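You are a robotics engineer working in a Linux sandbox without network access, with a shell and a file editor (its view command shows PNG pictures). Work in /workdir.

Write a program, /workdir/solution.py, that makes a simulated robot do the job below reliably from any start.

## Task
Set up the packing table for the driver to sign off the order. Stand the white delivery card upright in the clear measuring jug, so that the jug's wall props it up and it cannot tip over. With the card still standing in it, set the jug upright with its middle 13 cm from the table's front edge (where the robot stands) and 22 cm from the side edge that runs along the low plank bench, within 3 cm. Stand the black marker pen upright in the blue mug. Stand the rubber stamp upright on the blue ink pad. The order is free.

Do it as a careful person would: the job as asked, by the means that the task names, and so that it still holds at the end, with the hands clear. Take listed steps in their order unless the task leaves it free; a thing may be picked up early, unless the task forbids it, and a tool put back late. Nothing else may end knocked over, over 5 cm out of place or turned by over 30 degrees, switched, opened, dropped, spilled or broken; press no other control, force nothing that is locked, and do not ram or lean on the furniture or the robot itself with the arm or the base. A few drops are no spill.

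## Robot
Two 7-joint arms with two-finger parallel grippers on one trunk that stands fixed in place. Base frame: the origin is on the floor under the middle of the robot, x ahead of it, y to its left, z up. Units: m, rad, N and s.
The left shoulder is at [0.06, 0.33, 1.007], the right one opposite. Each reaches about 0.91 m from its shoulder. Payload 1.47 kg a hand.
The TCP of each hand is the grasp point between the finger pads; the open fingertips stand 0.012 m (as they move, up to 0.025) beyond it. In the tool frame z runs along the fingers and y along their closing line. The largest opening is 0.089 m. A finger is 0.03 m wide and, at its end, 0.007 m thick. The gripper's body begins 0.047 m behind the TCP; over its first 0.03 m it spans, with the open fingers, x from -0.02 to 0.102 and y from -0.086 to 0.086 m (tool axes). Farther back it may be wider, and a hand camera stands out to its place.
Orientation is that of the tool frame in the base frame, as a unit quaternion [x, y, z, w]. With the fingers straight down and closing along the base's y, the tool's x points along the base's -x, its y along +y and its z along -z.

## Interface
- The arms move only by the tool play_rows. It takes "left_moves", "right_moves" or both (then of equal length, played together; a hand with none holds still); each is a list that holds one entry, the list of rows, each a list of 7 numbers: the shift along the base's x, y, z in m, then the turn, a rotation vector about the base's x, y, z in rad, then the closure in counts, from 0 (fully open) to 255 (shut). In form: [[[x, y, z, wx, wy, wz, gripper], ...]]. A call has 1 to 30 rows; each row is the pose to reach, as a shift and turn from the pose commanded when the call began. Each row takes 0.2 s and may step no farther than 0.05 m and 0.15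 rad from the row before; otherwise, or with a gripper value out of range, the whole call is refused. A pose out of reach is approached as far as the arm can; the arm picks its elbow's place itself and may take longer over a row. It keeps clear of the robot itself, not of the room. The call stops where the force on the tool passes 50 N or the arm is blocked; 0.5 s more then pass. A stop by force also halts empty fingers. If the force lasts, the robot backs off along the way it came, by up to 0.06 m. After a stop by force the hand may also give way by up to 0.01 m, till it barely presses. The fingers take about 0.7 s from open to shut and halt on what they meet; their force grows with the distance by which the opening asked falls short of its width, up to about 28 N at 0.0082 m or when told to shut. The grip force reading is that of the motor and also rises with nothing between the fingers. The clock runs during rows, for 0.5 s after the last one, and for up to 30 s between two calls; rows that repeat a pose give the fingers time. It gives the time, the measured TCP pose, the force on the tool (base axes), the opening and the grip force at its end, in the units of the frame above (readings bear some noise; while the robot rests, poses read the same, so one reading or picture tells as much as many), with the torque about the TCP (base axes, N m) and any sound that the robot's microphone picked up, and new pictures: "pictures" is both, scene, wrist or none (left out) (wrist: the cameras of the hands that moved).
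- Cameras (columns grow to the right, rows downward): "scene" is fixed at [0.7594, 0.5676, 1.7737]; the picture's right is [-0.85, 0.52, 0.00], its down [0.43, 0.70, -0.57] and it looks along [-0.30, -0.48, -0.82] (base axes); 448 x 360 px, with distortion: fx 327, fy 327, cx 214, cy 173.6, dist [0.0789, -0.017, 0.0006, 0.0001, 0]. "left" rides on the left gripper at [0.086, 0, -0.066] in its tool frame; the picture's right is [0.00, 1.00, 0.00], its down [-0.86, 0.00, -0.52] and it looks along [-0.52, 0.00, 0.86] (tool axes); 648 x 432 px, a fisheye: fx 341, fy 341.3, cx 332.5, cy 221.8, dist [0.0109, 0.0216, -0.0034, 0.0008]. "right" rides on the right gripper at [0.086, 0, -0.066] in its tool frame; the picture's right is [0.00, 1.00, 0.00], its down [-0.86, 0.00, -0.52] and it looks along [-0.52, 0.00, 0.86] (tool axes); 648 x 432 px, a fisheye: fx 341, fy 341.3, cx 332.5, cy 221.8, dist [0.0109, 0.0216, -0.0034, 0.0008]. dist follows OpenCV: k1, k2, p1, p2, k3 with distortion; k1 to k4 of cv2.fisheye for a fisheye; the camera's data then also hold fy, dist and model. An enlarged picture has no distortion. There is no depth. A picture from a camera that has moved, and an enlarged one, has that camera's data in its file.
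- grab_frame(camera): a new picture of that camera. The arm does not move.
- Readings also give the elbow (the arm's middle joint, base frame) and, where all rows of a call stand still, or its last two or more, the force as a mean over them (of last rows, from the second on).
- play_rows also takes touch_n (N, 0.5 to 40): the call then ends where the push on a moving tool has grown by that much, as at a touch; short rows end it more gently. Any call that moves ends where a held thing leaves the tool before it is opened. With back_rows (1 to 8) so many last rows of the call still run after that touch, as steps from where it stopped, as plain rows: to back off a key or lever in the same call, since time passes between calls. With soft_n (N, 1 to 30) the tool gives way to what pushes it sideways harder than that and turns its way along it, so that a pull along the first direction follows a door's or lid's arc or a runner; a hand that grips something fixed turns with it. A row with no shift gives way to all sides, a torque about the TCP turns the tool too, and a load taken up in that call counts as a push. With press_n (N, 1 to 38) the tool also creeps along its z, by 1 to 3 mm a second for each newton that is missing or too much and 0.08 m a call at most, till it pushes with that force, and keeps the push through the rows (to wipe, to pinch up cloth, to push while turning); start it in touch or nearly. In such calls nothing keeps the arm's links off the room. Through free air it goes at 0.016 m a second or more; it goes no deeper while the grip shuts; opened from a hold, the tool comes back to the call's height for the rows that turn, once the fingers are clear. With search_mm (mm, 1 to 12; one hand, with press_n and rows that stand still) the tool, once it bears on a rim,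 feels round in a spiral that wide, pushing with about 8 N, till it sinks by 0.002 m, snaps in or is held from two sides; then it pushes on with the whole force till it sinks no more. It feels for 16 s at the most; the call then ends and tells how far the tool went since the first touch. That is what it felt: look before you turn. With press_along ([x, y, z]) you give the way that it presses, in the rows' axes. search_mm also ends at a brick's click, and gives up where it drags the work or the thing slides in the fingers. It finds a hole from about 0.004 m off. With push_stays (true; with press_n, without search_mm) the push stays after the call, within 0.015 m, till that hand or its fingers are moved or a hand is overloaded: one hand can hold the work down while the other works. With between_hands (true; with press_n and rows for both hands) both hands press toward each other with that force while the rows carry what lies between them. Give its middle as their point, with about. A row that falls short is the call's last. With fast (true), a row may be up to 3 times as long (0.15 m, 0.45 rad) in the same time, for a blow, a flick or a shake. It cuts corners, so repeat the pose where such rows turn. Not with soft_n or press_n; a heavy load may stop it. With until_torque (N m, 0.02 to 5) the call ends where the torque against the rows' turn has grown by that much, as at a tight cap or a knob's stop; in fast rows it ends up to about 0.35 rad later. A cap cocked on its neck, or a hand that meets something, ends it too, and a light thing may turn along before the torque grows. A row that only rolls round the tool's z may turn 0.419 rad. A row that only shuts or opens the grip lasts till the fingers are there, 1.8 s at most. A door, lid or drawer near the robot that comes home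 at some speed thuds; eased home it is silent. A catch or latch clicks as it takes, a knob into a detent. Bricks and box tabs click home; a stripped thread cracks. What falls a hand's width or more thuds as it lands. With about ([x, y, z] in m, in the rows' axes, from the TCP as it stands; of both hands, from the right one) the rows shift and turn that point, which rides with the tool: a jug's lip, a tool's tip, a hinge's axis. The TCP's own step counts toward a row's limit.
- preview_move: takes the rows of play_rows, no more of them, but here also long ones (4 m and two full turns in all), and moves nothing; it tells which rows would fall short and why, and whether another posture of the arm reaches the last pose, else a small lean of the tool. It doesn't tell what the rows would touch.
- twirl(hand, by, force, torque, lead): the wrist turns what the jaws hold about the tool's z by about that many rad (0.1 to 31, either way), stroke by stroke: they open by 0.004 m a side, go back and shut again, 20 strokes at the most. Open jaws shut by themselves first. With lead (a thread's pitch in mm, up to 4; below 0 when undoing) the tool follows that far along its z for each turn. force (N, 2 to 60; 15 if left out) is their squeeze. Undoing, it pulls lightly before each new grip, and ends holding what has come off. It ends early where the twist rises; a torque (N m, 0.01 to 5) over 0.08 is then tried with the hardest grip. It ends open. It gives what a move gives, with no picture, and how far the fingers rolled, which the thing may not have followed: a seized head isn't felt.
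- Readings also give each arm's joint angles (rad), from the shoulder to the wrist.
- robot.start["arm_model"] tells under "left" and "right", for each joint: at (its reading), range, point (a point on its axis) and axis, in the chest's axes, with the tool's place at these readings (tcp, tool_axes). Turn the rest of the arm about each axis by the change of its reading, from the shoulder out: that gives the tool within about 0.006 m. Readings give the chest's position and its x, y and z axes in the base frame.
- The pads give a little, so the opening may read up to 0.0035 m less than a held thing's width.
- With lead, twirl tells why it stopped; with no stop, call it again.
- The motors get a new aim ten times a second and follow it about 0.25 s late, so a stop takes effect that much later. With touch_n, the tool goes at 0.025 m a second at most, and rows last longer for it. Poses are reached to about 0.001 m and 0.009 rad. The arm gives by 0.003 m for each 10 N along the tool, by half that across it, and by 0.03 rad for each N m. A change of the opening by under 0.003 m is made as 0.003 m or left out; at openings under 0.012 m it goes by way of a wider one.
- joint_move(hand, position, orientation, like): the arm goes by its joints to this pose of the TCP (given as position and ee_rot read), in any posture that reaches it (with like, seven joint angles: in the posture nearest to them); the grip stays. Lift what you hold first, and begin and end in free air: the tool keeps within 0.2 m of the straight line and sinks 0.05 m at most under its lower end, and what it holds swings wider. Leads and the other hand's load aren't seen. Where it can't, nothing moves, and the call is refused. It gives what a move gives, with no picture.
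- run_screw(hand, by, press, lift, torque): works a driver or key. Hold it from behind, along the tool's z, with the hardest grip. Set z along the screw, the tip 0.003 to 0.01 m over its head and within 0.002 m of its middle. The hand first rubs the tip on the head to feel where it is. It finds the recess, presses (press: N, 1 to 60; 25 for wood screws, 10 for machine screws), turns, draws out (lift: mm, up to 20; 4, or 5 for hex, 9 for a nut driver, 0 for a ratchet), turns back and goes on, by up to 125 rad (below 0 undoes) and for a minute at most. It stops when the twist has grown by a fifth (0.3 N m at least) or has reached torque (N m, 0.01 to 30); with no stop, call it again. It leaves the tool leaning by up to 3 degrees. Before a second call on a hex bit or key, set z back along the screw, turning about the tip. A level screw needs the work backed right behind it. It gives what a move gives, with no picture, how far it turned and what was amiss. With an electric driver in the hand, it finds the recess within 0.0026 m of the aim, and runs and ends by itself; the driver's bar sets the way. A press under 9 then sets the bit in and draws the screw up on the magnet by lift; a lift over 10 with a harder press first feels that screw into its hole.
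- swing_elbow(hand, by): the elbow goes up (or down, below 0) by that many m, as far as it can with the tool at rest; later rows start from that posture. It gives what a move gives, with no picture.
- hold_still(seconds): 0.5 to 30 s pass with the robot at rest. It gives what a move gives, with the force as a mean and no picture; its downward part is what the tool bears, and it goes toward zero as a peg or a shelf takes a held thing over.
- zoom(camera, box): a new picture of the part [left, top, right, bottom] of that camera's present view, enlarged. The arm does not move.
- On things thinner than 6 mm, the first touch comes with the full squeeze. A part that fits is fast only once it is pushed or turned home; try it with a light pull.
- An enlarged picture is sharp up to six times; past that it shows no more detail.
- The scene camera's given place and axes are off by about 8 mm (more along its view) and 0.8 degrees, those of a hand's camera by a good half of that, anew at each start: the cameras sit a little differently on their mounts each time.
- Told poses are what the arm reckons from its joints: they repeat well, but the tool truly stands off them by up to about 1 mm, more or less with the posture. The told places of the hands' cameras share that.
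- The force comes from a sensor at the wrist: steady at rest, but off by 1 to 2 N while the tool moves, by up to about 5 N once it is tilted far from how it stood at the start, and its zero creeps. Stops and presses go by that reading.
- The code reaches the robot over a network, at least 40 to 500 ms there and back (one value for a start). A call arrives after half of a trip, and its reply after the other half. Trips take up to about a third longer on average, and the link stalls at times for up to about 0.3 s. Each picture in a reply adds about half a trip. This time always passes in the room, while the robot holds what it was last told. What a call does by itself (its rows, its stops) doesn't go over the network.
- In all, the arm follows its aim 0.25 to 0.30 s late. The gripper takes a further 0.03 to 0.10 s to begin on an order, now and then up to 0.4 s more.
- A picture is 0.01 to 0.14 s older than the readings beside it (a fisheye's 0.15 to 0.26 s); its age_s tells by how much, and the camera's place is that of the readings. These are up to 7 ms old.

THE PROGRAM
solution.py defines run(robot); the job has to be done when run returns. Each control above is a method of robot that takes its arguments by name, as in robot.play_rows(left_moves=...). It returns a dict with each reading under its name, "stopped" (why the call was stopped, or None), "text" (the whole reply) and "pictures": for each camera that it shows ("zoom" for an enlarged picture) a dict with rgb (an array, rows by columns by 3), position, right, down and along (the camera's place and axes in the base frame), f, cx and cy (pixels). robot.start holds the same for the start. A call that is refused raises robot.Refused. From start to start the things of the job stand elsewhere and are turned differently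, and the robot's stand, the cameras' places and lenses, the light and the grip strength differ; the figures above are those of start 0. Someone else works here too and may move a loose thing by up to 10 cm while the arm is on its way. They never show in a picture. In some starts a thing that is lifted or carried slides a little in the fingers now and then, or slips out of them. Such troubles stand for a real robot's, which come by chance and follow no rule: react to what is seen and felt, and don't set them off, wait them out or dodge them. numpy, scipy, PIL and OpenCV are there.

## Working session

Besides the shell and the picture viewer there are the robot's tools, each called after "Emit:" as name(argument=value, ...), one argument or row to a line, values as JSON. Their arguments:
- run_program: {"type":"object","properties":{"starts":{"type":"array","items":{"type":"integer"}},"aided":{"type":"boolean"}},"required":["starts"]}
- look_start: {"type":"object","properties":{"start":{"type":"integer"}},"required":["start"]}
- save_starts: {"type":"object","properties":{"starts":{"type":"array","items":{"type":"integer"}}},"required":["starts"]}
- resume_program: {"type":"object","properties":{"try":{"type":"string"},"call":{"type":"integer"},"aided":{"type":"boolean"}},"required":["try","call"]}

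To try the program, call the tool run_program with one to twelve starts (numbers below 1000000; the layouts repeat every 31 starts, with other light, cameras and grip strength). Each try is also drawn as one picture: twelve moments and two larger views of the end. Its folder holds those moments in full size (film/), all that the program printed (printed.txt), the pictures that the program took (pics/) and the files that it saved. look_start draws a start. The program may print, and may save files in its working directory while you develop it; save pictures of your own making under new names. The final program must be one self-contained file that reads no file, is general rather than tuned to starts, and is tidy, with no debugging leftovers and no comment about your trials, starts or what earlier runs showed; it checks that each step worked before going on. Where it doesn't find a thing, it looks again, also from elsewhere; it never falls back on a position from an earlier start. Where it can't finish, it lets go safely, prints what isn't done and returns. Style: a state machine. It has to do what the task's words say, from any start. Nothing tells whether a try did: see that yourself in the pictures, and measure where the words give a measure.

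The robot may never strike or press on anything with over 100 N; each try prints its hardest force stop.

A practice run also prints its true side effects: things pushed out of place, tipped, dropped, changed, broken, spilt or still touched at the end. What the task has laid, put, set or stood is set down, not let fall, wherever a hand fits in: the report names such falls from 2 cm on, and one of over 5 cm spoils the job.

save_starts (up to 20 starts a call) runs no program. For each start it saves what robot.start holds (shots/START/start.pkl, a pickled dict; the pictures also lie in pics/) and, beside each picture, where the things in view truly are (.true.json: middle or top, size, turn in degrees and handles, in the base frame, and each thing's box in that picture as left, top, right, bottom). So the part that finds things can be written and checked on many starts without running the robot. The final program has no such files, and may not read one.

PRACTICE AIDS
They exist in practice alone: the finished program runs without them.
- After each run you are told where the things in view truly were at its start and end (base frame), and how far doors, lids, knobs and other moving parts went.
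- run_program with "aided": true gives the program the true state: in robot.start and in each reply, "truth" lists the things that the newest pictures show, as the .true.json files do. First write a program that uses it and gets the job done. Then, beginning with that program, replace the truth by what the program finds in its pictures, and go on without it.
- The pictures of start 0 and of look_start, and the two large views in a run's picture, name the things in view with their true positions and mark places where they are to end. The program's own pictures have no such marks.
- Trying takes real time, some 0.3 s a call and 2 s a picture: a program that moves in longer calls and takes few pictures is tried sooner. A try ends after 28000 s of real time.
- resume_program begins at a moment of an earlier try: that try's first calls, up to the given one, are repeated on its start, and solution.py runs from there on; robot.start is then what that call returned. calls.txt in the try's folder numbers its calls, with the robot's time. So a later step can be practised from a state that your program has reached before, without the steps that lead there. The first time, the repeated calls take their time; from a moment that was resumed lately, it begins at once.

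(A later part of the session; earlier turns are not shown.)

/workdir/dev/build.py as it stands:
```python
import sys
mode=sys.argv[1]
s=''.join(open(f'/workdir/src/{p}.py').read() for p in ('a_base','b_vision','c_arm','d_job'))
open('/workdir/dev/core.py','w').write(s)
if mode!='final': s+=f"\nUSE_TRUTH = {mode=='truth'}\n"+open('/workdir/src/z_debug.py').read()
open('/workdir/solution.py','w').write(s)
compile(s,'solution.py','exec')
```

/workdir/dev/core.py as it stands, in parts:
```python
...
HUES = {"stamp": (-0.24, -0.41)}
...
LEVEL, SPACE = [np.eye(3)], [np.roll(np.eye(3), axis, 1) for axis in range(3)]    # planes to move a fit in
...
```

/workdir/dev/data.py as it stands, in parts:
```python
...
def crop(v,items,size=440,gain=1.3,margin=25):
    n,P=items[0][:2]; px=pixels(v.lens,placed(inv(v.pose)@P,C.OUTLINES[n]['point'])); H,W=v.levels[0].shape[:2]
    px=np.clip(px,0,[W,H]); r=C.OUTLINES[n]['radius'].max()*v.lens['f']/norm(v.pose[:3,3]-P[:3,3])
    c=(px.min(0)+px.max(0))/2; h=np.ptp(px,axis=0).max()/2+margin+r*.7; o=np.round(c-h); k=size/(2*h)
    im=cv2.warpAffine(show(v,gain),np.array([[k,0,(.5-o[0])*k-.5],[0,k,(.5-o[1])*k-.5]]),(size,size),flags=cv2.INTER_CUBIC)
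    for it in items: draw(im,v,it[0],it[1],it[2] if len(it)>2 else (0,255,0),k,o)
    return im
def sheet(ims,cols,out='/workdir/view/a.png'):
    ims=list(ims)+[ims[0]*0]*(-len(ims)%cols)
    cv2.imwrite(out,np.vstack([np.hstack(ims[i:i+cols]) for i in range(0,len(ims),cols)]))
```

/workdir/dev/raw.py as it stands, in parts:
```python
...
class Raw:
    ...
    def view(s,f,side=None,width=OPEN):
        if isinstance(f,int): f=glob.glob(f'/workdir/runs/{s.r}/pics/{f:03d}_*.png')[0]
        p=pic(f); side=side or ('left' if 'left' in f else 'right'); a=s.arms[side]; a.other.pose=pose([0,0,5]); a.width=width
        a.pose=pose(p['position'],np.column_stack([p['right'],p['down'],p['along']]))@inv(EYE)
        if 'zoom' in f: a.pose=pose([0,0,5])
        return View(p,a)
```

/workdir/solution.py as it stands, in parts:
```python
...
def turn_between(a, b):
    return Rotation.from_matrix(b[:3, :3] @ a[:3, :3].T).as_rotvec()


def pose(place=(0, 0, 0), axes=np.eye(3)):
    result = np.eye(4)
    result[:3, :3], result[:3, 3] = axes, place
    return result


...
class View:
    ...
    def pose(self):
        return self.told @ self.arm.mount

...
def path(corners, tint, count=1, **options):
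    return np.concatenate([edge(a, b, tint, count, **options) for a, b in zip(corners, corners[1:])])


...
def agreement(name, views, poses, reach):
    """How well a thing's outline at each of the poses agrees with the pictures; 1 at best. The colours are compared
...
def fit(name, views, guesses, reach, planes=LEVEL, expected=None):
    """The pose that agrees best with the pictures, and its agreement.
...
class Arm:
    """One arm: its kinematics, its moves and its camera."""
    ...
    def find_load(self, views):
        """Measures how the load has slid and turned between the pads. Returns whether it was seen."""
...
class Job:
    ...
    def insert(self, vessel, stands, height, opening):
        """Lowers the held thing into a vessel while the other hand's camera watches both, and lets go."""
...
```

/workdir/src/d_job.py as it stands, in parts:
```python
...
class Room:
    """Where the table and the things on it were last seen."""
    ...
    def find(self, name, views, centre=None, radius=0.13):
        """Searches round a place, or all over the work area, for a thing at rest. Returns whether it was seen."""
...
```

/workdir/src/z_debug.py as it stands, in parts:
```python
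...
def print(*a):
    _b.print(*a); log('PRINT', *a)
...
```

View /workdir/runs/029_start131/film.png

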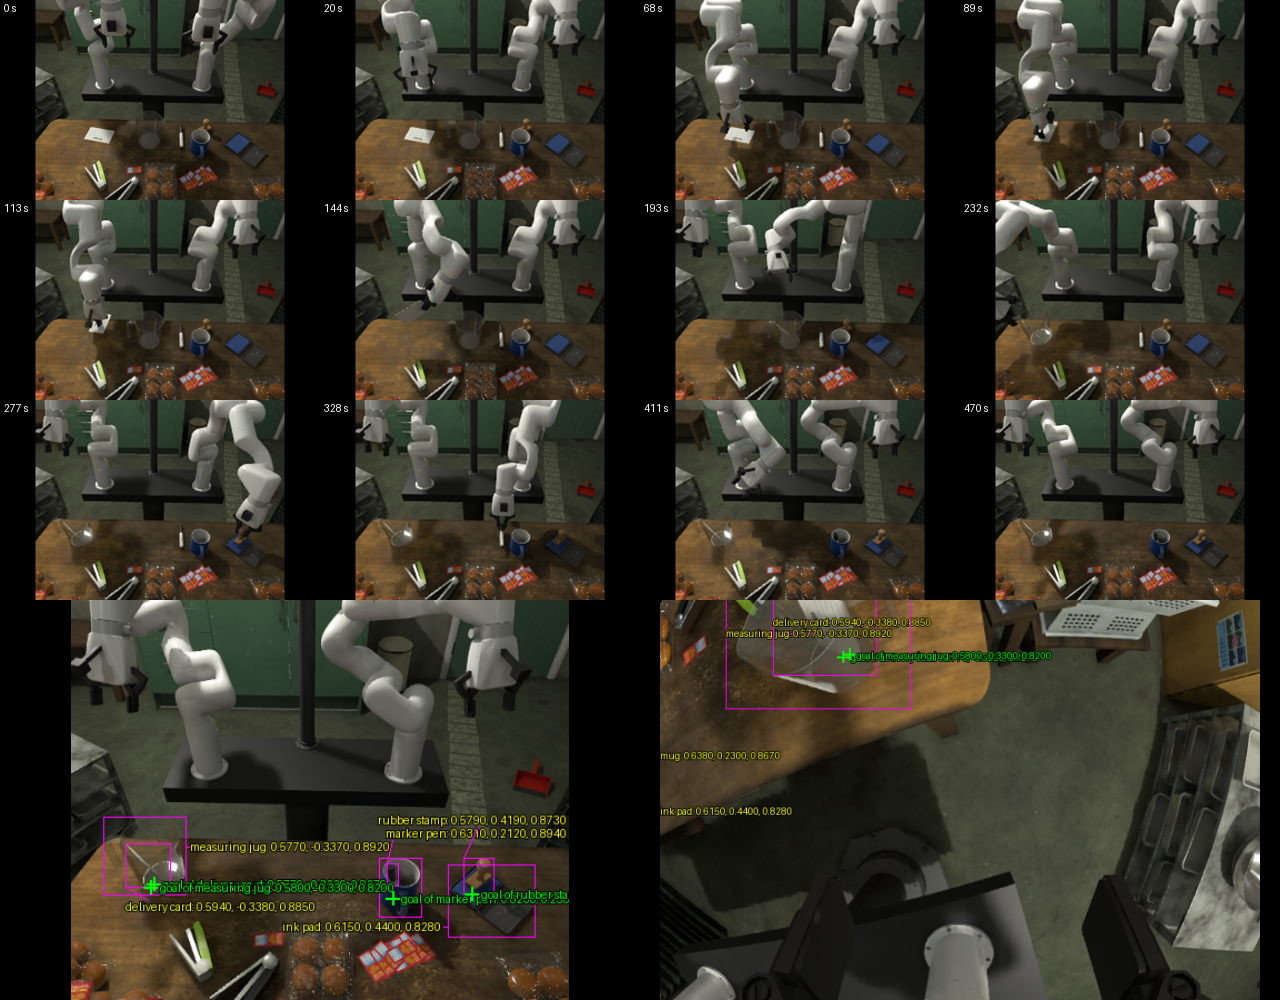

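```bash
cd /workdir; cat dev/mont.py; ls runs/029_start131/pics/*.png | xargs -n1 basename | tr '\n' ' '; sed -n 100,122p runs/029_start131/calls.txt | cut -c1-200
```

```text
import sys,cv2,numpy as np,glob
ims=[]
for a in sys.argv[2:]:
    r,ns=a.split(':')
    for n in ns.split(','):
        f=glob.glob(f'/workdir/runs/{r}/pics/{int(n):03d}_*.png')[0]; im=cv2.imread(f); k=420/max(im.shape[:2]); im=cv2.resize(im,None,fx=k,fy=k,interpolation=cv2.INTER_AREA)
        o=np.zeros((420,420,3),np.uint8); o[:im.shape[0],:im.shape[1]]=(255*(im/255)**.75).astype(np.uint8); cv2.putText(o,f'{r[4:]} {n}',(4,16),0,.55,(0,255,255),1); ims.append(o)
c=int(sys.argv[1]); ims+=[ims[0]*0]*(-len(ims)%c)
cv2.imwrite('/workdir/view/a.png',np.vstack([np.hstack(ims[i:i+c]) for i in range(0,len(ims),c)]))
000_left.png 000_right.png 000_scene.png 007_right.png 010_right.png 012_right.png 016_left.png 019_left.png 021_left.png 025_zoom.png 030_right.png 041_zoom.png 046_right.png 052_zoom.png 066_zoom.png 069_zoom.png 078_zoom.png 080_zoom.png 083_zoom.png 086_zoom.png 090_zoom.png 094_right.png 098_right.png 105_zoom.png 109_zoom.png 111_zoom.png 115_left.png 119_left.png 126_zoom.png 128_zoom.png 131_zoom.png 134_zoom.png 136_zoom.png 139_zoom.png 143_left.png 151_zoom.png 155_zoom.png 163_zoom.png 165_zoom.png 167_zoom.png 171_zoom.png 174_zoom.png 176_zoom.png 178_zoom.png 182_zoom.png 184_zoom.png 187_zoom.png 189_zoom.png 191_zoom.png 195_zoom.png 197_zoom.png 199_zoom.png 201_zoom.png 205_zoom.png 100 286.1 s zoom
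101 289.4 s play_rows
102 289.7 s zoom
103 292.4 s play_rows
104 292.6 s zoom
105 299.9 s play_rows
106 301.9 s play_rows
107 302.2 s zoom
108 307.5 s play_rows
109 307.7 s zoom
110 310.2 s play_rows
111 310.5 s zoom
112 316.7 s play_rows
113 318.5 s play_rows
114 321.8 s play_rows
115 322.0 s grab_frame
116 323.8 s play_rows
117 325.8 s play_rows
118 327.6 s play_rows
119 334.7 s play_rows
120 338.2 s play_rows
121 343.8 s play_rows
122 344.0 s zoom
```

```bash
cd /workdir; python3 dev/mont.py 3 029_start131:105,115,119,126,128,131
```

```text
(no output)
```

View /workdir/view/a.png

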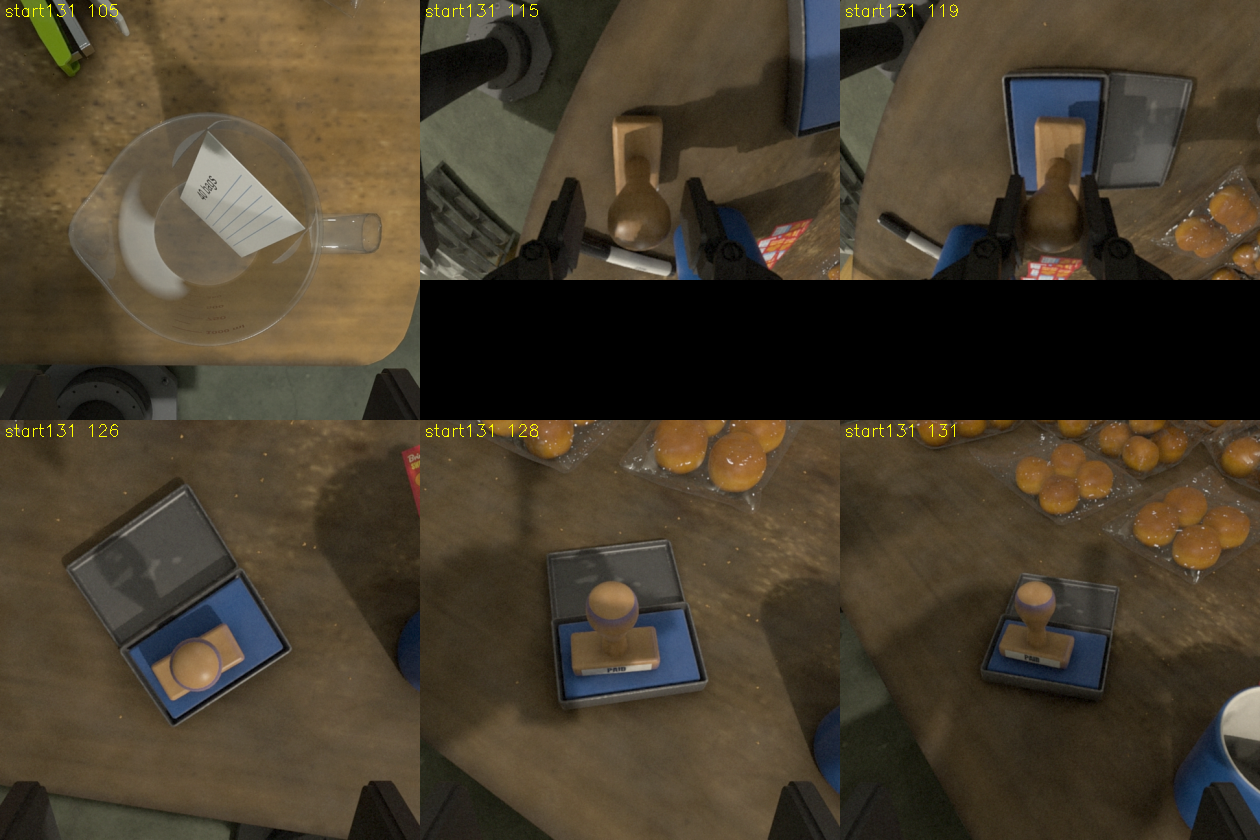

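```bash
cd /workdir; cat > /tmp/t3.py <<'EOF'
import sys; sys.path.insert(0,'/workdir/dev')
from raw import *
R=Raw('029_start131'); a=R.arms['left']
v0=R.view(115,'left',.055); S=R.W['stamp']; Q,s=C.fit('stamp',[v0],[S],.003); print('take',s,(Q-S)[:3,3]); a.hold=inv(a.pose)@S; a.load='stamp'
v=R.view(119,'left',.031); E=a.pose@a.hold
_f=C.fit
def spy(*x,**k):
    r=_f(*x,**k); spy.last=r; return r
C.fit=spy
print(Arm.find_load(a,[v]),spy.last[1]); F=spy.last[0]
print('shift',(inv(E)@F)[:3,3],'turn',np.degrees(E[:3,:3].T@turn_between(E,F)))
print('expected score',agreement('stamp',[v],E[None],.0012))
sheet([crop(v0,[('stamp',S)],500),crop(v,[('stamp',E)],500),crop(v,[('stamp',F)],500)],3)
EOF
python3 dev/build.py debug; OMP_NUM_THREADS=1 python3 /tmp/t3.py; python3 dev/build.py final; cmp solution.py dev/final_v3.py
```

```text
take 0.5370779037475586 [ 0.0014 -0.002   0.    ]
True 0.7738719353309045
shift [0.0028 0.0022 0.0029] turn [ 1.4    -2.0412 -0.0448]
expected score [0.1496]
```

View /workdir/view/a.png

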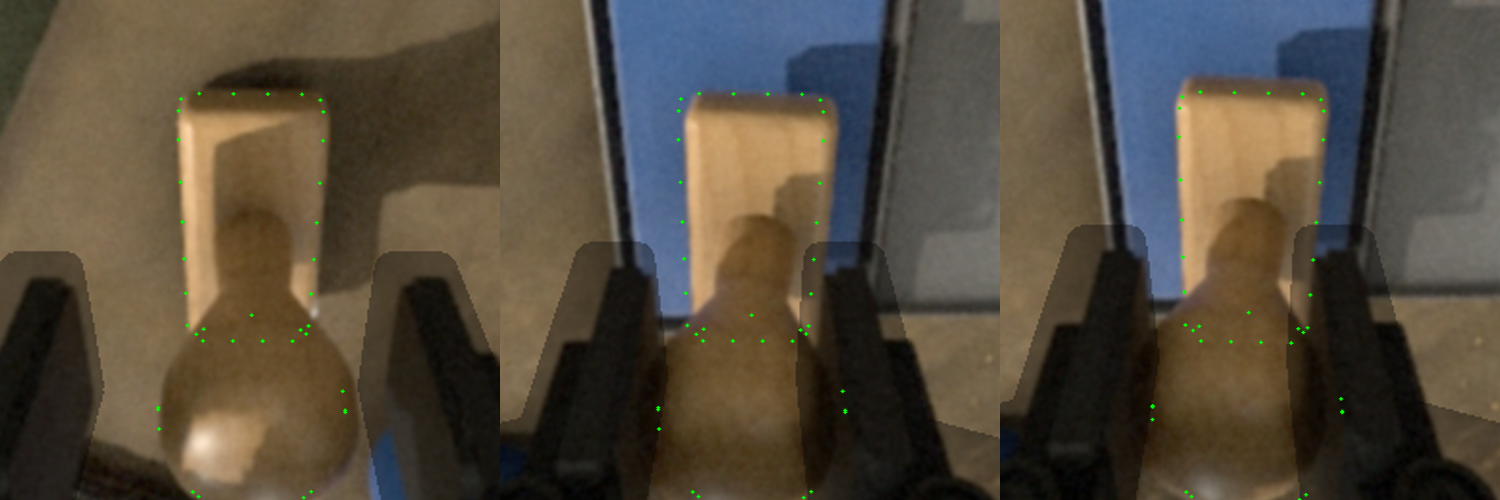

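Emit:
run_program(
  starts=[134,135,136,137,138,139,140,141,142,143,144,145],
  aided=false,
)

```text
start 134: the program ran to its end; ended at 477 s after 169 calls; force stops 0; side effects: none; picture: runs/030_start134/film.png
truly, at the start (base frame, m): delivery card middle [0.579, -0.337, 0.821], turned -94.0 degrees; measuring jug middle [0.613, -0.08, 0.892], turned -90.0 degrees; packing table front top [0.585, 0.1, 0.82], turned -90.0 degrees; marker pen middle [0.494, 0.008, 0.829], turned 85.0 degrees; mug middle [0.605, 0.103, 0.867], turned 84.0 degrees; rubber stamp middle [0.565, 0.424, 0.859], turned 14.0 degrees; ink pad top [0.662, 0.266, 0.834], turned 11.0 degrees
truly, at the end (base frame, m): delivery card middle [0.59, -0.443, 0.885], turned 113.0 degrees; measuring jug middle [0.58, -0.435, 0.892], turned -91.0 degrees; packing table front top [0.585, 0.1, 0.82], turned -90.0 degrees; marker pen middle [0.604, 0.088, 0.895], turned -86.0 degrees; mug middle [0.605, 0.103, 0.867], turned 84.0 degrees; rubber stamp middle [0.669, 0.267, 0.873], turned 13.0 degrees; ink pad top [0.662, 0.266, 0.834], turned 11.0 degrees
truly, parts that move: green stapler cover turns from 4 (shut) to 125 (open) degrees: 4.5 at the start, 4.5 to 4.5 on the way, 4.5 at the end; green stapler magazine turns from 14 (shut) to 0 (open) degrees: 14 at the start, 14 to 14 on the way, 14 at the end; black stapler magazine turns from 14 (shut) to 0 (open) degrees: 14 at the start, 14 to 14 on the way, 14 at the end; staple drawer slides from 0 (shut) to 300 (open) mm: 0 at the start, 0 to 0 on the way, 0 at the end; black stapler cover turns from 4 (shut) to 125 (open) degrees: 4.5 at the start, 4.5 to 4.5 on the way, 4.5 at the end

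start 135: the program ran to its end; ended at 572 s after 197 calls; force stops 0; side effects: none; picture: runs/030_start135/film.png
truly, at the start (base frame, m): delivery card middle [0.568, -0.182, 0.821], turned 152.0 degrees; measuring jug middle [0.603, 0.067, 0.892], turned -90.0 degrees; packing table front top [0.585, 0.2, 0.82], turned -90.0 degrees; marker pen middle [0.493, 0.088, 0.829], turned 71.0 degrees; mug middle [0.641, 0.235, 0.867], turned -95.0 degrees; rubber stamp middle [0.665, 0.328, 0.859], turned -6.0 degrees; ink pad top [0.576, 0.477, 0.834], turned -130.0 degrees
truly, at the end (base frame, m): delivery card middle [0.595, -0.343, 0.885], turned -53.0 degrees; measuring jug middle [0.58, -0.338, 0.892], turned -90.0 degrees; packing table front top [0.585, 0.2, 0.82], turned -90.0 degrees; marker pen middle [0.656, 0.238, 0.894], turned -43.0 degrees; mug middle [0.641, 0.235, 0.867], turned -95.0 degrees; rubber stamp middle [0.577, 0.477, 0.873], turned 53.0 degrees; ink pad middle [0.604, 0.454, 0.828], turned -130.0 degrees
truly, parts that move: green stapler cover turns from 4 (shut) to 125 (open) degrees: 4.5 at the start, 4.5 to 4.5 on the way, 4.5 at the end; green stapler magazine turns from 14 (shut) to 0 (open) degrees: 14 at the start, 14 to 14 on the way, 14 at the end; black stapler magazine turns from 14 (shut) to 0 (open) degrees: 14 at the start, 14 to 14 on the way, 14 at the end; staple drawer slides from 0 (shut) to 300 (open) mm: 0 at the start, 0 to 0 on the way, 0 at the end; black stapler cover turns from 4 (shut) to 125 (open) degrees: 4.5 at the start, 4.5 to 4.5 on the way, 4.5 at the end; label drawer slides from 0 (shut) to 300 (open) mm: 0 at the start, 0 to 0 on the way, 0 at the end
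PICK_STAMP: the stamp is no longer where it was
PICK_STAMP: the stamp is no longer where it was
PICK_STAMP: the stamp is no longer where it was

start 136: the program ran to its end; ended at 519 s after 191 calls; force stops 0; side effects: none; picture: runs/030_start136/film.png
truly, at the start (base frame, m): delivery card middle [0.663, -0.366, 0.821], turned 38.0 degrees; measuring jug middle [0.724, -0.079, 0.892], turned -90.0 degrees; packing table front top [0.685, 0.1, 0.82], turned -90.0 degrees; marker pen middle [0.571, -0.01, 0.829], turned -107.0 degrees; mug middle [0.719, 0.164, 0.867], turned 8.0 degrees; rubber stamp middle [0.585, 0.187, 0.859], turned -74.0 degrees; ink pad top [0.652, 0.326, 0.834], turned -33.0 degrees
truly, at the end (base frame, m): delivery card middle [0.683, -0.446, 0.885], turned 82.0 degrees; measuring jug middle [0.679, -0.435, 0.892], turned -119.0 degrees; packing table front top [0.685, 0.1, 0.82], turned -90.0 degrees; marker pen middle [0.709, 0.143, 0.894], turned -56.0 degrees; mug middle [0.719, 0.164, 0.867], turned 8.0 degrees; rubber stamp middle [0.652, 0.326, 0.873], turned -33.0 degrees; ink pad top [0.652, 0.326, 0.834], turned -33.0 degrees
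truly, parts that move: green stapler cover turns from 4 (shut) to 125 (open) degrees: 4.5 at the start, 4.5 to 4.5 on the way, 4.5 at the end; green stapler magazine turns from 14 (shut) to 0 (open) degrees: 14 at the start, 14 to 14 on the way, 14 at the end; black stapler magazine turns from 14 (shut) to 0 (open) degrees: 14 at the start, 14 to 14 on the way, 14 at the end; staple drawer slides from 0 (shut) to 300 (open) mm: 0 at the start, 0 to 0 on the way, 0 at the end; black stapler cover turns from 4 (shut) to 125 (open) degrees: 4.5 at the start, 4.5 to 4.5 on the way, 4.5 at the end; label drawer slides from 0 (shut) to 300 (open) mm: 0 at the start, 0 to 0 on the way, 0 at the end
STAND_CARD: the card slipped out of the fingers

start 137: the program ran to its end; ended at 453 s after 169 calls; force stops 0; side effects: none; picture: runs/030_start137/film.png
truly, at the start (base frame, m): delivery card middle [0.64, -0.256, 0.821], turned 29.0 degrees; measuring jug middle [0.688, -0.089, 0.892], turned -90.0 degrees; packing table front top [0.685, 0.15, 0.82], turned -90.0 degrees; marker pen middle [0.567, 0.031, 0.829], turned 99.0 degrees; mug middle [0.62, 0.178, 0.867], turned -2.0 degrees; rubber stamp middle [0.632, 0.489, 0.859], turned -49.0 degrees; ink pad top [0.682, 0.306, 0.834], turned 83.0 degrees
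truly, at the end (base frame, m): delivery card middle [0.69, -0.394, 0.885], turned 98.0 degrees; measuring jug middle [0.683, -0.384, 0.892], turned -106.0 degrees; packing table front top [0.685, 0.15, 0.82], turned -90.0 degrees; marker pen middle [0.614, 0.162, 0.893], turned 144.0 degrees; mug middle [0.62, 0.178, 0.867], turned -2.0 degrees; rubber stamp middle [0.682, 0.305, 0.873], turned -98.0 degrees; ink pad top [0.682, 0.306, 0.834], turned 83.0 degrees
truly, parts that move: green stapler cover turns from 4 (shut) to 125 (open) degrees: 4.5 at the start, 4.5 to 4.5 on the way, 4.5 at the end; green stapler magazine turns from 14 (shut) to 0 (open) degrees: 14 at the start, 14 to 14 on the way, 14 at the end; black stapler magazine turns from 14 (shut) to 0 (open) degrees: 14 at the start, 14 to 14 on the way, 14 at the end; staple drawer slides from 0 (shut) to 300 (open) mm: 0 at the start, 0 to 0 on the way, 0 at the end; black stapler cover turns from 4 (shut) to 125 (open) degrees: 4.5 at the start, 4.5 to 4.5 on the way, 4.5 at the end; label drawer slides from 0 (shut) to 300 (open) mm: 0 at the start, 0 to 0 on the way, 0 at the end

start 138: the program ran to its end; ended at 889 s after 395 calls; force stops 0; side effects: none; picture: runs/030_start138/film.png
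truly, at the start (base frame, m): delivery card middle [0.547, -0.304, 0.821], turned -148.0 degrees; measuring jug middle [0.592, -0.045, 0.892], turned -90.0 degrees; packing table front top [0.585, 0.15, 0.82], turned -90.0 degrees; marker pen middle [0.5, 0.1, 0.829], turned -90.0 degrees; mug middle [0.591, 0.176, 0.867], turned -3.0 degrees; rubber stamp middle [0.689, 0.344, 0.859], turned 127.0 degrees; ink pad top [0.548, 0.524, 0.834], turned 96.0 degrees
truly, at the end (base frame, m): delivery card middle [0.59, -0.395, 0.885], turned -64.0 degrees; measuring jug middle [0.579, -0.389, 0.892], turned -91.0 degrees; packing table front top [0.585, 0.15, 0.82], turned -90.0 degrees; marker pen middle [0.585, 0.158, 0.895], turned -45.0 degrees; mug middle [0.591, 0.176, 0.867], turned -3.0 degrees; rubber stamp middle [0.547, 0.525, 0.873], turned 98.0 degrees; ink pad top [0.548, 0.524, 0.834], turned 96.0 degrees; ink pad middle [0.512, 0.52, 0.828], turned 96.0 degrees
truly, parts that move: green stapler cover turns from 4 (shut) to 125 (open) degrees: 4.5 at the start, 4.5 to 4.5 on the way, 4.5 at the end; green stapler magazine turns from 14 (shut) to 0 (open) degrees: 14 at the start, 14 to 14 on the way, 14 at the end; black stapler magazine turns from 14 (shut) to 0 (open) degrees: 14 at the start, 14 to 14 on the way, 14 at the end; staple drawer slides from 0 (shut) to 300 (open) mm: 0 at the start, 0 to 0 on the way, 0 at the end; black stapler cover turns from 4 (shut) to 125 (open) degrees: 4.5 at the start, 4.5 to 4.5 on the way, 4.5 at the end; label drawer slides from 0 (shut) to 300 (open) mm: 0 at the start, 0 to 0 on the way, 0 at the end
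STAND_CARD: the card slipped out of the fingers
INSPECT: the right hand met something
CHECK: the right hand fell short
CHECK: the right hand fell short
CHECK: the right hand fell short
CHECK: the right hand met something

start 139: the program ran to its end; ended at 533 s after 199 calls; force stops 0; side effects: none; picture: runs/030_start139/film.png
truly, at the start (base frame, m): delivery card middle [0.669, -0.275, 0.821], turned -64.0 degrees; measuring jug middle [0.695, -0.046, 0.892], turned -90.0 degrees; packing table front top [0.685, 0.1, 0.82], turned -90.0 degrees; marker pen middle [0.592, 0.124, 0.829], turned -76.0 degrees; mug middle [0.703, 0.233, 0.867], turned 100.0 degrees; rubber stamp middle [0.611, 0.245, 0.859], turned -77.0 degrees; ink pad top [0.647, 0.38, 0.834], turned -66.0 degrees
truly, at the end (base frame, m): delivery card middle [0.686, -0.448, 0.885], turned 99.0 degrees; measuring jug middle [0.678, -0.437, 0.892], turned -105.0 degrees; packing table front top [0.685, 0.1, 0.82], turned -90.0 degrees; marker pen middle [0.71, 0.193, 0.894], turned -81.0 degrees; mug middle [0.703, 0.233, 0.867], turned 100.0 degrees; rubber stamp middle [0.646, 0.383, 0.873], turned -67.0 degrees; ink pad top [0.647, 0.38, 0.834], turned -66.0 degrees
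truly, parts that move: green stapler cover turns from 4 (shut) to 125 (open) degrees: 4.5 at the start, 4.5 to 4.5 on the way, 4.5 at the end; green stapler magazine turns from 14 (shut) to 0 (open) degrees: 14 at the start, 14 to 14 on the way, 14 at the end; black stapler magazine turns from 14 (shut) to 0 (open) degrees: 14 at the start, 14 to 14 on the way, 14 at the end; staple drawer slides from 0 (shut) to 300 (open) mm: 0 at the start, 0 to 0 on the way, 0 at the end; black stapler cover turns from 4 (shut) to 125 (open) degrees: 4.5 at the start, 4.5 to 4.5 on the way, 4.5 at the end; label drawer slides from 0 (shut) to 300 (open) mm: 0 at the start, 0 to 0 on the way, 0 at the end
STAND_CARD: the card slipped out of the fingers

start 140: the program ran to its end; ended at 715 s after 296 calls; force stops 0; side effects: none; picture: runs/030_start140/film.png
truly, at the start (base frame, m): delivery card middle [0.592, -0.341, 0.821], turned 127.0 degrees; measuring jug middle [0.657, -0.081, 0.892], turned -90.0 degrees; packing table front top [0.635, 0.1, 0.82], turned -90.0 degrees; marker pen middle [0.54, 0.059, 0.829], turned -74.0 degrees; mug middle [0.664, 0.129, 0.867], turned -125.0 degrees; rubber stamp middle [0.527, 0.371, 0.859], turned 135.0 degrees; ink pad top [0.669, 0.303, 0.834], turned -79.0 degrees
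truly, at the end (base frame, m): delivery card middle [0.635, -0.452, 0.886], turned -82.0 degrees; measuring jug middle [0.627, -0.441, 0.892], turned -105.0 degrees; packing table front top [0.635, 0.1, 0.82], turned -90.0 degrees; marker pen middle [0.685, 0.127, 0.894], turned -57.0 degrees; mug middle [0.664, 0.129, 0.867], turned -125.0 degrees; rubber stamp middle [0.67, 0.302, 0.873], turned 102.0 degrees; ink pad top [0.669, 0.303, 0.834], turned -79.0 degrees
truly, parts that move: green stapler cover turns from 4 (shut) to 125 (open) degrees: 4.5 at the start, 4.5 to 4.5 on the way, 4.5 at the end; green stapler magazine turns from 14 (shut) to 0 (open) degrees: 14 at the start, 14 to 14 on the way, 14 at the end; black stapler magazine turns from 14 (shut) to 0 (open) degrees: 14 at the start, 14 to 14 on the way, 14 at the end; staple drawer slides from 0 (shut) to 300 (open) mm: 0 at the start, 0 to 0 on the way, 0 at the end; black stapler cover turns from 4 (shut) to 125 (open) degrees: 4.5 at the start, 4.5 to 4.5 on the way, 4.5 at the end; label drawer slides from 0 (shut) to 300 (open) mm: 0 at the start, 0 to 0 on the way, 0 at the end
SLIDE_CARD: the card is no longer where it was
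STAND_CARD: the card slipped out of the fingers
CHECK: not seen: the stamp standing on the ink pad
CHECK: not seen: the stamp standing on the ink pad
INSPECT: no longer seen: the stamp standing on the ink pad

start 141: the program ran to its end; ended at 485 s after 169 calls; force stops 0; side effects: none; picture: runs/030_start141/film.png
truly, at the start (base frame, m): delivery card middle [0.563, -0.214, 0.821], turned -177.0 degrees; measuring jug middle [0.601, -0.039, 0.892], turned -90.0 degrees; packing table front top [0.585, 0.1, 0.82], turned -90.0 degrees; marker pen middle [0.5, 0.05, 0.829], turned -90.0 degrees; mug middle [0.63, 0.145, 0.867], turned -94.0 degrees; rubber stamp middle [0.586, 0.377, 0.859], turned 150.0 degrees; ink pad top [0.584, 0.28, 0.834], turned -90.0 degrees; ink pad middle [0.62, 0.28, 0.828], turned -90.0 degrees
truly, at the end (base frame, m): delivery card middle [0.593, -0.446, 0.886], turned -61.0 degrees; measuring jug middle [0.581, -0.439, 0.892], turned -90.0 degrees; packing table front top [0.585, 0.1, 0.82], turned -90.0 degrees; marker pen middle [0.642, 0.146, 0.894], turned -56.0 degrees; mug middle [0.63, 0.145, 0.867], turned -94.0 degrees; rubber stamp middle [0.585, 0.279, 0.873], turned 89.0 degrees; ink pad top [0.584, 0.28, 0.834], turned -90.0 degrees; ink pad middle [0.62, 0.28, 0.828], turned -90.0 degrees
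truly, parts that move: green stapler cover turns from 4 (shut) to 125 (open) degrees: 4.5 at the start, 4.5 to 4.5 on the way, 4.5 at the end; green stapler magazine turns from 14 (shut) to 0 (open) degrees: 14 at the start, 14 to 14 on the way, 14 at the end; black stapler magazine turns from 14 (shut) to 0 (open) degrees: 14 at the start, 14 to 14 on the way, 14 at the end; staple drawer slides from 0 (shut) to 300 (open) mm: 0 at the start, 0 to 0 on the way, 0 at the end; black stapler cover turns from 4 (shut) to 125 (open) degrees: 4.5 at the start, 4.5 to 4.5 on the way, 4.5 at the end; label drawer slides from 0 (shut) to 300 (open) mm: 0 at the start, 0 to 0 on the way, 0 at the end

start 142: the program ran to its end; ended at 451 s after 179 calls; force stops 0; side effects: none; picture: runs/030_start142/film.png
truly, at the start (base frame, m): delivery card middle [0.563, -0.288, 0.821], turned 37.0 degrees; measuring jug middle [0.624, 0.011, 0.892], turned -90.0 degrees; packing table front top [0.635, 0.2, 0.82], turned -90.0 degrees; marker pen middle [0.587, 0.166, 0.829], turned 1.0 degrees; mug middle [0.688, 0.23, 0.867], turned 0.0 degrees; rubber stamp middle [0.565, 0.21, 0.859], turned -6.0 degrees; ink pad top [0.655, 0.401, 0.834], turned -25.0 degrees
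truly, at the end (base frame, m): delivery card middle [0.641, -0.346, 0.886], turned 124.0 degrees; measuring jug middle [0.627, -0.34, 0.892], turned -89.0 degrees; packing table front top [0.635, 0.2, 0.82], turned -90.0 degrees; marker pen middle [0.684, 0.214, 0.894], turned 137.0 degrees; mug middle [0.688, 0.23, 0.867], turned 0.0 degrees; rubber stamp middle [0.655, 0.4, 0.873], turned -23.0 degrees; ink pad top [0.655, 0.401, 0.834], turned -25.0 degrees
truly, parts that move: green stapler cover turns from 4 (shut) to 125 (open) degrees: 4.5 at the start, 4.5 to 4.5 on the way, 4.5 at the end; green stapler magazine turns from 14 (shut) to 0 (open) degrees: 14 at the start, 14 to 14 on the way, 14 at the end; black stapler magazine turns from 14 (shut) to 0 (open) degrees: 14 at the start, 14 to 14 on the way, 14 at the end; staple drawer slides from 0 (shut) to 300 (open) mm: 0 at the start, 0 to 0 on the way, 0 at the end; black stapler cover turns from 4 (shut) to 125 (open) degrees: 4.5 at the start, 4.5 to 4.5 on the way, 4.5 at the end; label drawer slides from 0 (shut) to 300 (open) mm: 0 at the start, 0 to 0 on the way, 0 at the end
SLIDE_CARD: the card is no longer where it was

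start 143: the program ran to its end; ended at 519 s after 181 calls; force stops 0; side effects: none; picture: runs/030_start143/film.png
truly, at the start (base frame, m): delivery card middle [0.682, -0.344, 0.821], turned 79.0 degrees; measuring jug middle [0.73, -0.073, 0.892], turned -90.0 degrees; packing table front top [0.685, 0.1, 0.82], turned -90.0 degrees; marker pen middle [0.638, 0.058, 0.829], turned 85.0 degrees; mug middle [0.738, 0.13, 0.867], turned 0.0 degrees; rubber stamp middle [0.57, 0.091, 0.859], turned 72.0 degrees; ink pad top [0.72, 0.335, 0.834], turned 150.0 degrees
truly, at the end (base frame, m): delivery card middle [0.679, -0.452, 0.885], turned 82.0 degrees; measuring jug middle [0.675, -0.44, 0.892], turned -120.0 degrees; packing table front top [0.685, 0.1, 0.82], turned -90.0 degrees; marker pen middle [0.74, 0.14, 0.894], turned -149.0 degrees; mug middle [0.738, 0.13, 0.867], turned 0.0 degrees; rubber stamp middle [0.719, 0.336, 0.873], turned 151.0 degrees; ink pad top [0.72, 0.335, 0.834], turned 150.0 degrees
truly, parts that move: green stapler cover turns from 4 (shut) to 125 (open) degrees: 4.5 at the start, 4.5 to 4.5 on the way, 4.5 at the end; green stapler magazine turns from 14 (shut) to 0 (open) degrees: 14 at the start, 14 to 14 on the way, 14 at the end; black stapler magazine turns from 14 (shut) to 0 (open) degrees: 14 at the start, 14 to 14 on the way, 14 at the end; staple drawer slides from 0 (shut) to 300 (open) mm: 0 at the start, 0 to 0 on the way, 0 at the end; black stapler cover turns from 4 (shut) to 125 (open) degrees: 4.5 at the start, 4.5 to 4.5 on the way, 4.5 at the end
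SLIDE_CARD: the card is no longer where it was

start 144: the program ran to its end; ended at 466 s after 176 calls; force stops 0; side effects: none; picture: runs/030_start144/film.png
truly, at the start (base frame, m): delivery card middle [0.63, -0.309, 0.821], turned -100.0 degrees; measuring jug middle [0.651, -0.029, 0.892], turned -90.0 degrees; packing table front top [0.635, 0.15, 0.82], turned -90.0 degrees; marker pen middle [0.679, 0.137, 0.829], turned -9.0 degrees; mug middle [0.711, 0.286, 0.867], turned -89.0 degrees; rubber stamp middle [0.565, 0.327, 0.859], turned 43.0 degrees; ink pad top [0.568, 0.46, 0.834], turned -105.0 degrees
truly, at the end (base frame, m): delivery card middle [0.642, -0.393, 0.885], turned -61.0 degrees; measuring jug middle [0.63, -0.386, 0.892], turned -89.0 degrees; packing table front top [0.635, 0.15, 0.82], turned -90.0 degrees; marker pen middle [0.729, 0.292, 0.894], turned 143.0 degrees; mug middle [0.711, 0.286, 0.867], turned -89.0 degrees; rubber stamp middle [0.57, 0.461, 0.873], turned 76.0 degrees; ink pad top [0.568, 0.46, 0.834], turned -105.0 degrees; ink pad middle [0.603, 0.451, 0.828], turned -105.0 degrees
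truly, parts that move: green stapler cover turns from 4 (shut) to 125 (open) degrees: 4.5 at the start, 4.5 to 4.5 on the way, 4.5 at the end; green stapler magazine turns from 14 (shut) to 0 (open) degrees: 14 at the start, 14 to 14 on the way, 14 at the end; black stapler magazine turns from 14 (shut) to 0 (open) degrees: 14 at the start, 14 to 14 on the way, 14 at the end; staple drawer slides from 0 (shut) to 300 (open) mm: 0 at the start, 0 to 0 on the way, 0 at the end; black stapler cover turns from 4 (shut) to 125 (open) degrees: 4.5 at the start, 4.5 to 4.5 on the way, 4.5 at the end; label drawer slides from 0 (shut) to 300 (open) mm: 0 at the start, 0 to 0 on the way, 0 at the end

start 145: the program ran to its end; ended at 436 s after 169 calls; force stops 0; side effects: none; picture: runs/030_start145/film.png
truly, at the start (base frame, m): delivery card middle [0.581, -0.256, 0.821], turned 159.0 degrees; measuring jug middle [0.629, 0.03, 0.892], turned -90.0 degrees; packing table front top [0.635, 0.15, 0.82], turned -90.0 degrees; marker pen middle [0.523, 0.072, 0.829], turned 89.0 degrees; mug middle [0.688, 0.18, 0.867], turned 0.0 degrees; rubber stamp middle [0.626, 0.447, 0.859], turned -70.0 degrees; ink pad top [0.634, 0.33, 0.834], turned -90.0 degrees
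truly, at the end (base frame, m): delivery card middle [0.643, -0.394, 0.885], turned -57.0 degrees; measuring jug middle [0.63, -0.389, 0.892], turned -90.0 degrees; packing table front top [0.635, 0.15, 0.82], turned -90.0 degrees; marker pen middle [0.681, 0.163, 0.894], turned -44.0 degrees; mug middle [0.688, 0.18, 0.867], turned 0.0 degrees; rubber stamp middle [0.632, 0.332, 0.873], turned -90.0 degrees; ink pad top [0.634, 0.33, 0.834], turned -90.0 degrees
truly, parts that move: green stapler cover turns from 4 (shut) to 125 (open) degrees: 4.5 at the start, 4.5 to 4.5 on the way, 4.5 at the end; green stapler magazine turns from 14 (shut) to 0 (open) degrees: 14 at the start, 14 to 14 on the way, 14 at the end; black stapler magazine turns from 14 (shut) to 0 (open) degrees: 14 at the start, 14 to 14 on the way, 14 at the end; staple drawer slides from 0 (shut) to 300 (open) mm: 0 at the start, 0 to 0 on the way, 0 at the end; black stapler cover turns from 4 (shut) to 125 (open) degrees: 4.5 at the start, 4.5 to 4.5 on the way, 4.5 at the end
PICK_PEN: the pen is no longer where it was
```

```bash
cd /workdir; for s in 135 140 138; do echo == $s; ls runs/030_start$s/pics/*.png | xargs -n1 basename | sed 's/.png//; s/_zoom/z/; s/_left/L/; s/_right/R/' | tr '\n' ' '; echo; done; ls runs/030_start138; head -3 runs/030_start138/calls.txt
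```

```text
== 135
000L 000R 000_scene 007R 010R 012R 016L 019L 021L 025z 031R 038z 043R 049z 066z 070z 079z 081z 084z 087z 091z 095R 101R 108z 111z 113z 117L 122z 124z 127L 132z 134z 138L 142z 145z 148L 154L 160z 163z 165z 168z 170z 173z 176L 183z 186z 194z 196z 199z 202z 205z 207z 210z 213z 215z 218z 220z 223z 226z 228z 230z 233z 236z 
== 140
000L 000R 000_scene 007R 010R 012R 016L 019L 021L 025z 030R 036z 041R 050z 055R 062z 077z 082R 088z 093R 098z 112z 114z 118z 126z 128z 130z 134z 136z 139R 144R 151z 154z 156z 160L 164L 171z 173z 175z 178z 183z 185z 188L 193L 199z 201z 204z 207z 211z 213z 217L 221L 227z 230z 232z 235z 237z 239z 243L 250z 254z 261z 263z 266z 269z 272z 274z 276z 280z 282z 285z 287z 289z 293z 297z 299z 302L 306L 313z 315z 317z 320z 322z 324z 327z 330z 332z 334z 336z 339z 
== 138
000L 000R 000_scene 007R 010R 012R 016L 019L 021L 025z 030R 039z 044R 050z 066z 071R 077z 082R 088z 102z 105z 114z 116z 118z 122z 124z 127R 132R 139z 142z 144z 148L 152L 159z 161z 163z 167z 169z 171z 174L 181z 185z 192z 195z 197z 200z 203z 206z 208z 213R 215R 218R 221L 223L 225L 228R 231R 233R 236L 238L 240L 243z 246z 248z 254R 256R 258R 262L 264L 266L 269R 271R 273R 277L 279L 281L 284z 286z 288z 295R 297R 299R 302L 304L 306L 310R 312R 314R 317L 319L 321L 324z 326z 329z 335R 337R 339R 342L 344L 346L 350R 352R 354R 357L 359L 361L 364z 366z 369z 374R 376R 378R 381L 383L 385L 389R 391R 393R 396L 398L 400L 403z 405z 407z 411z 413z 415z 417z 420z 422z 425z 427z 429z 433z 435z 437z 439z 442z 
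calls.txt
film
film.png
pics
printed.txt
solution.py
1 5.7 s play_rows
2 8.1 s play_rows
3 13.2 s play_rows
```

```bash
cd /workdir; python3 dev/mont.py 4 030_start135:113,117,127,138,148 030_start140:173,175,178
```

```text
(no output)
```

View /workdir/view/a.png

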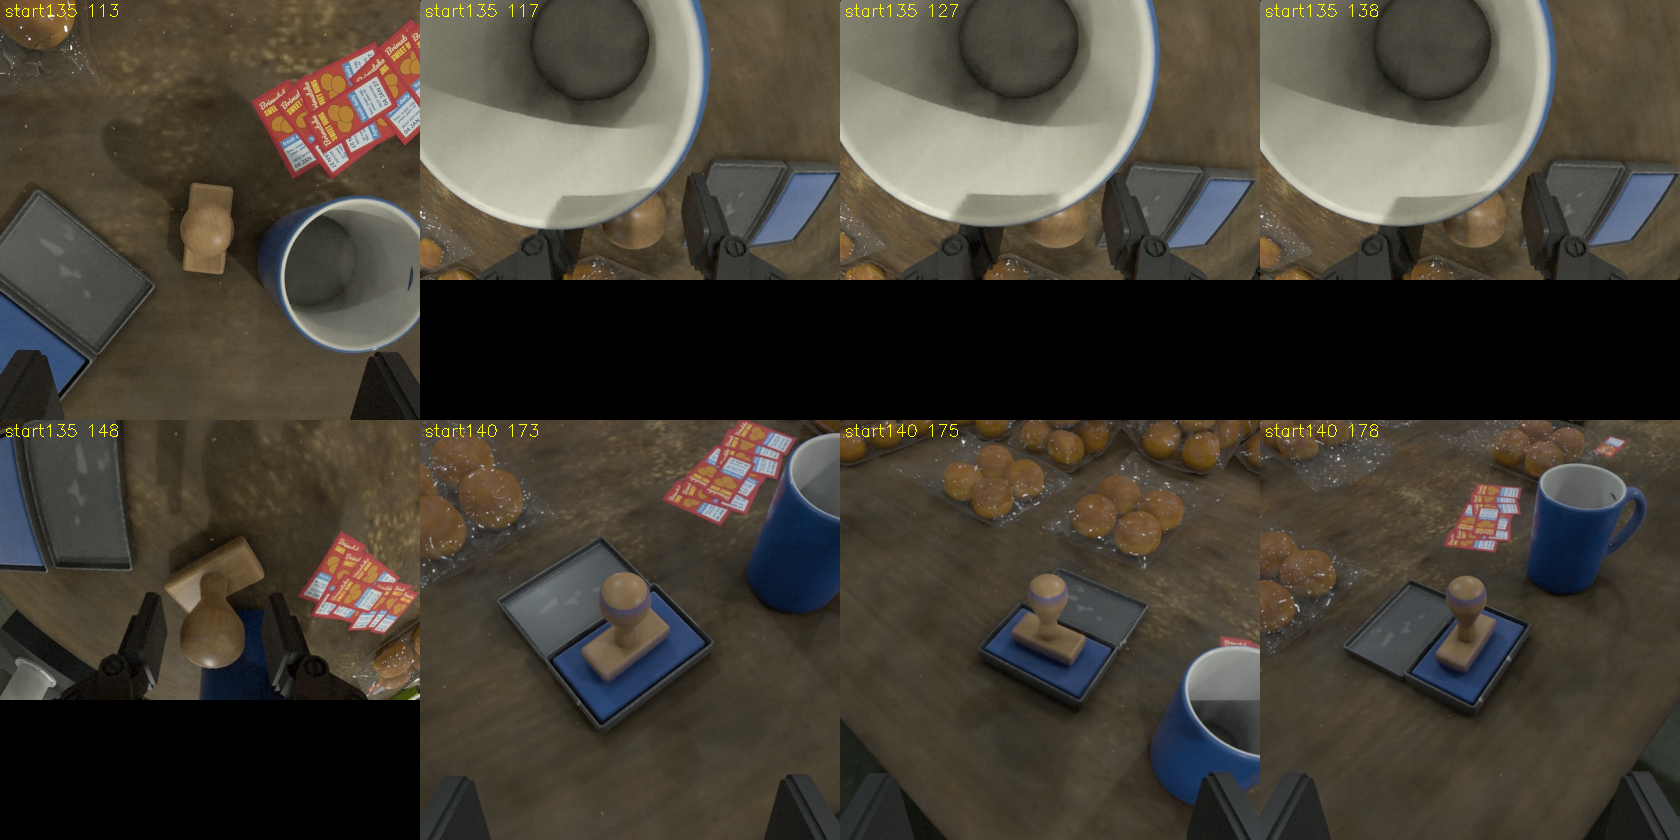

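```bash
cd /workdir; cat > /tmp/t4.py <<'EOF'
import sys; sys.path.insert(0,'/workdir/dev')
from raw import *
R=Raw('030_start140'); room=Room(); room.table=R.table; ims=[]
_f=C.fit
def spy(*x,**k):
    r=_f(*x,**k); spy.last=r; return r
C.fit=spy; H=dict(C.HUES)
for ns in ((173,175,178),(201,204,207),(230,232,235),(285,287,289),(315,317,320)):
    V=[R.view(n,'left') for n in ns]; room.things={'pad':R.W['pad']}
    room.find('stamp',V,R.W['pad'][:3,3],.06); P,s=spy.last; C.HUES.clear(); s0=agreement('stamp',V,P[None],.0012); C.HUES.update(H)
    print(ns,P[:3,3],'%.2f'%s,'nogate',s0,'each',[ '%.2f'%_f('stamp',[v],[P],.003)[1] for v in V],'space %.2f'%_f('stamp',V,[P],.003,SPACE)[1])
    if len(ims)<3: ims+=[crop(v,[('stamp',P)],400) for v in V]
sheet(ims,3)
EOF
python3 dev/build.py debug; OMP_NUM_THREADS=1 python3 /tmp/t4.py; python3 dev/build.py final; sed -n 172,196p runs/030_start138/calls.txt | tr '\n' ';'
```

```text
(173, 175, 178) [0.6743 0.3031 0.834 ] 0.51 nogate [0.5261] each ['0.65', '0.79', '0.76'] space 0.64
(201, 204, 207) [0.6732 0.3063 0.834 ] 0.52 nogate [0.5324] each ['0.70', '0.76', '0.77'] space 0.67
(230, 232, 235) [0.6741 0.3072 0.834 ] 0.56 nogate [0.5652] each ['0.71', '0.78', '0.75'] space 0.66
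(285, 287, 289) [0.674  0.3069 0.834 ] 0.59 nogate [0.6066] each ['0.75', '0.71', '0.80'] space 0.68
(315, 317, 320) [0.672  0.3007 0.834 ] 0.57 nogate [0.5886] each ['0.63', '0.77', '0.76'] space 0.67
172 426.7 s play_rows;173 426.8 s zoom;174 434.0 s play_rows;175 435.0 s play_rows;176 435.8 s play_rows;177 438.8 s play_rows;178 438.9 s grab_frame;179 442.1 s play_rows;180 442.2 s grab_frame;181 445.2 s play_rows;182 445.3 s grab_frame;183 449.5 s play_rows;184 453.3 s play_rows;185 453.4 s grab_frame;186 456.4 s play_rows;187 456.5 s grab_frame;188 459.6 s play_rows;189 459.6 s grab_frame;190 463.0 s play_rows;191 465.6 s play_rows;192 465.6 s grab_frame;193 468.9 s play_rows;194 469.0 s grab_frame;195 472.0 s play_rows;196 472.1 s grab_frame;
```

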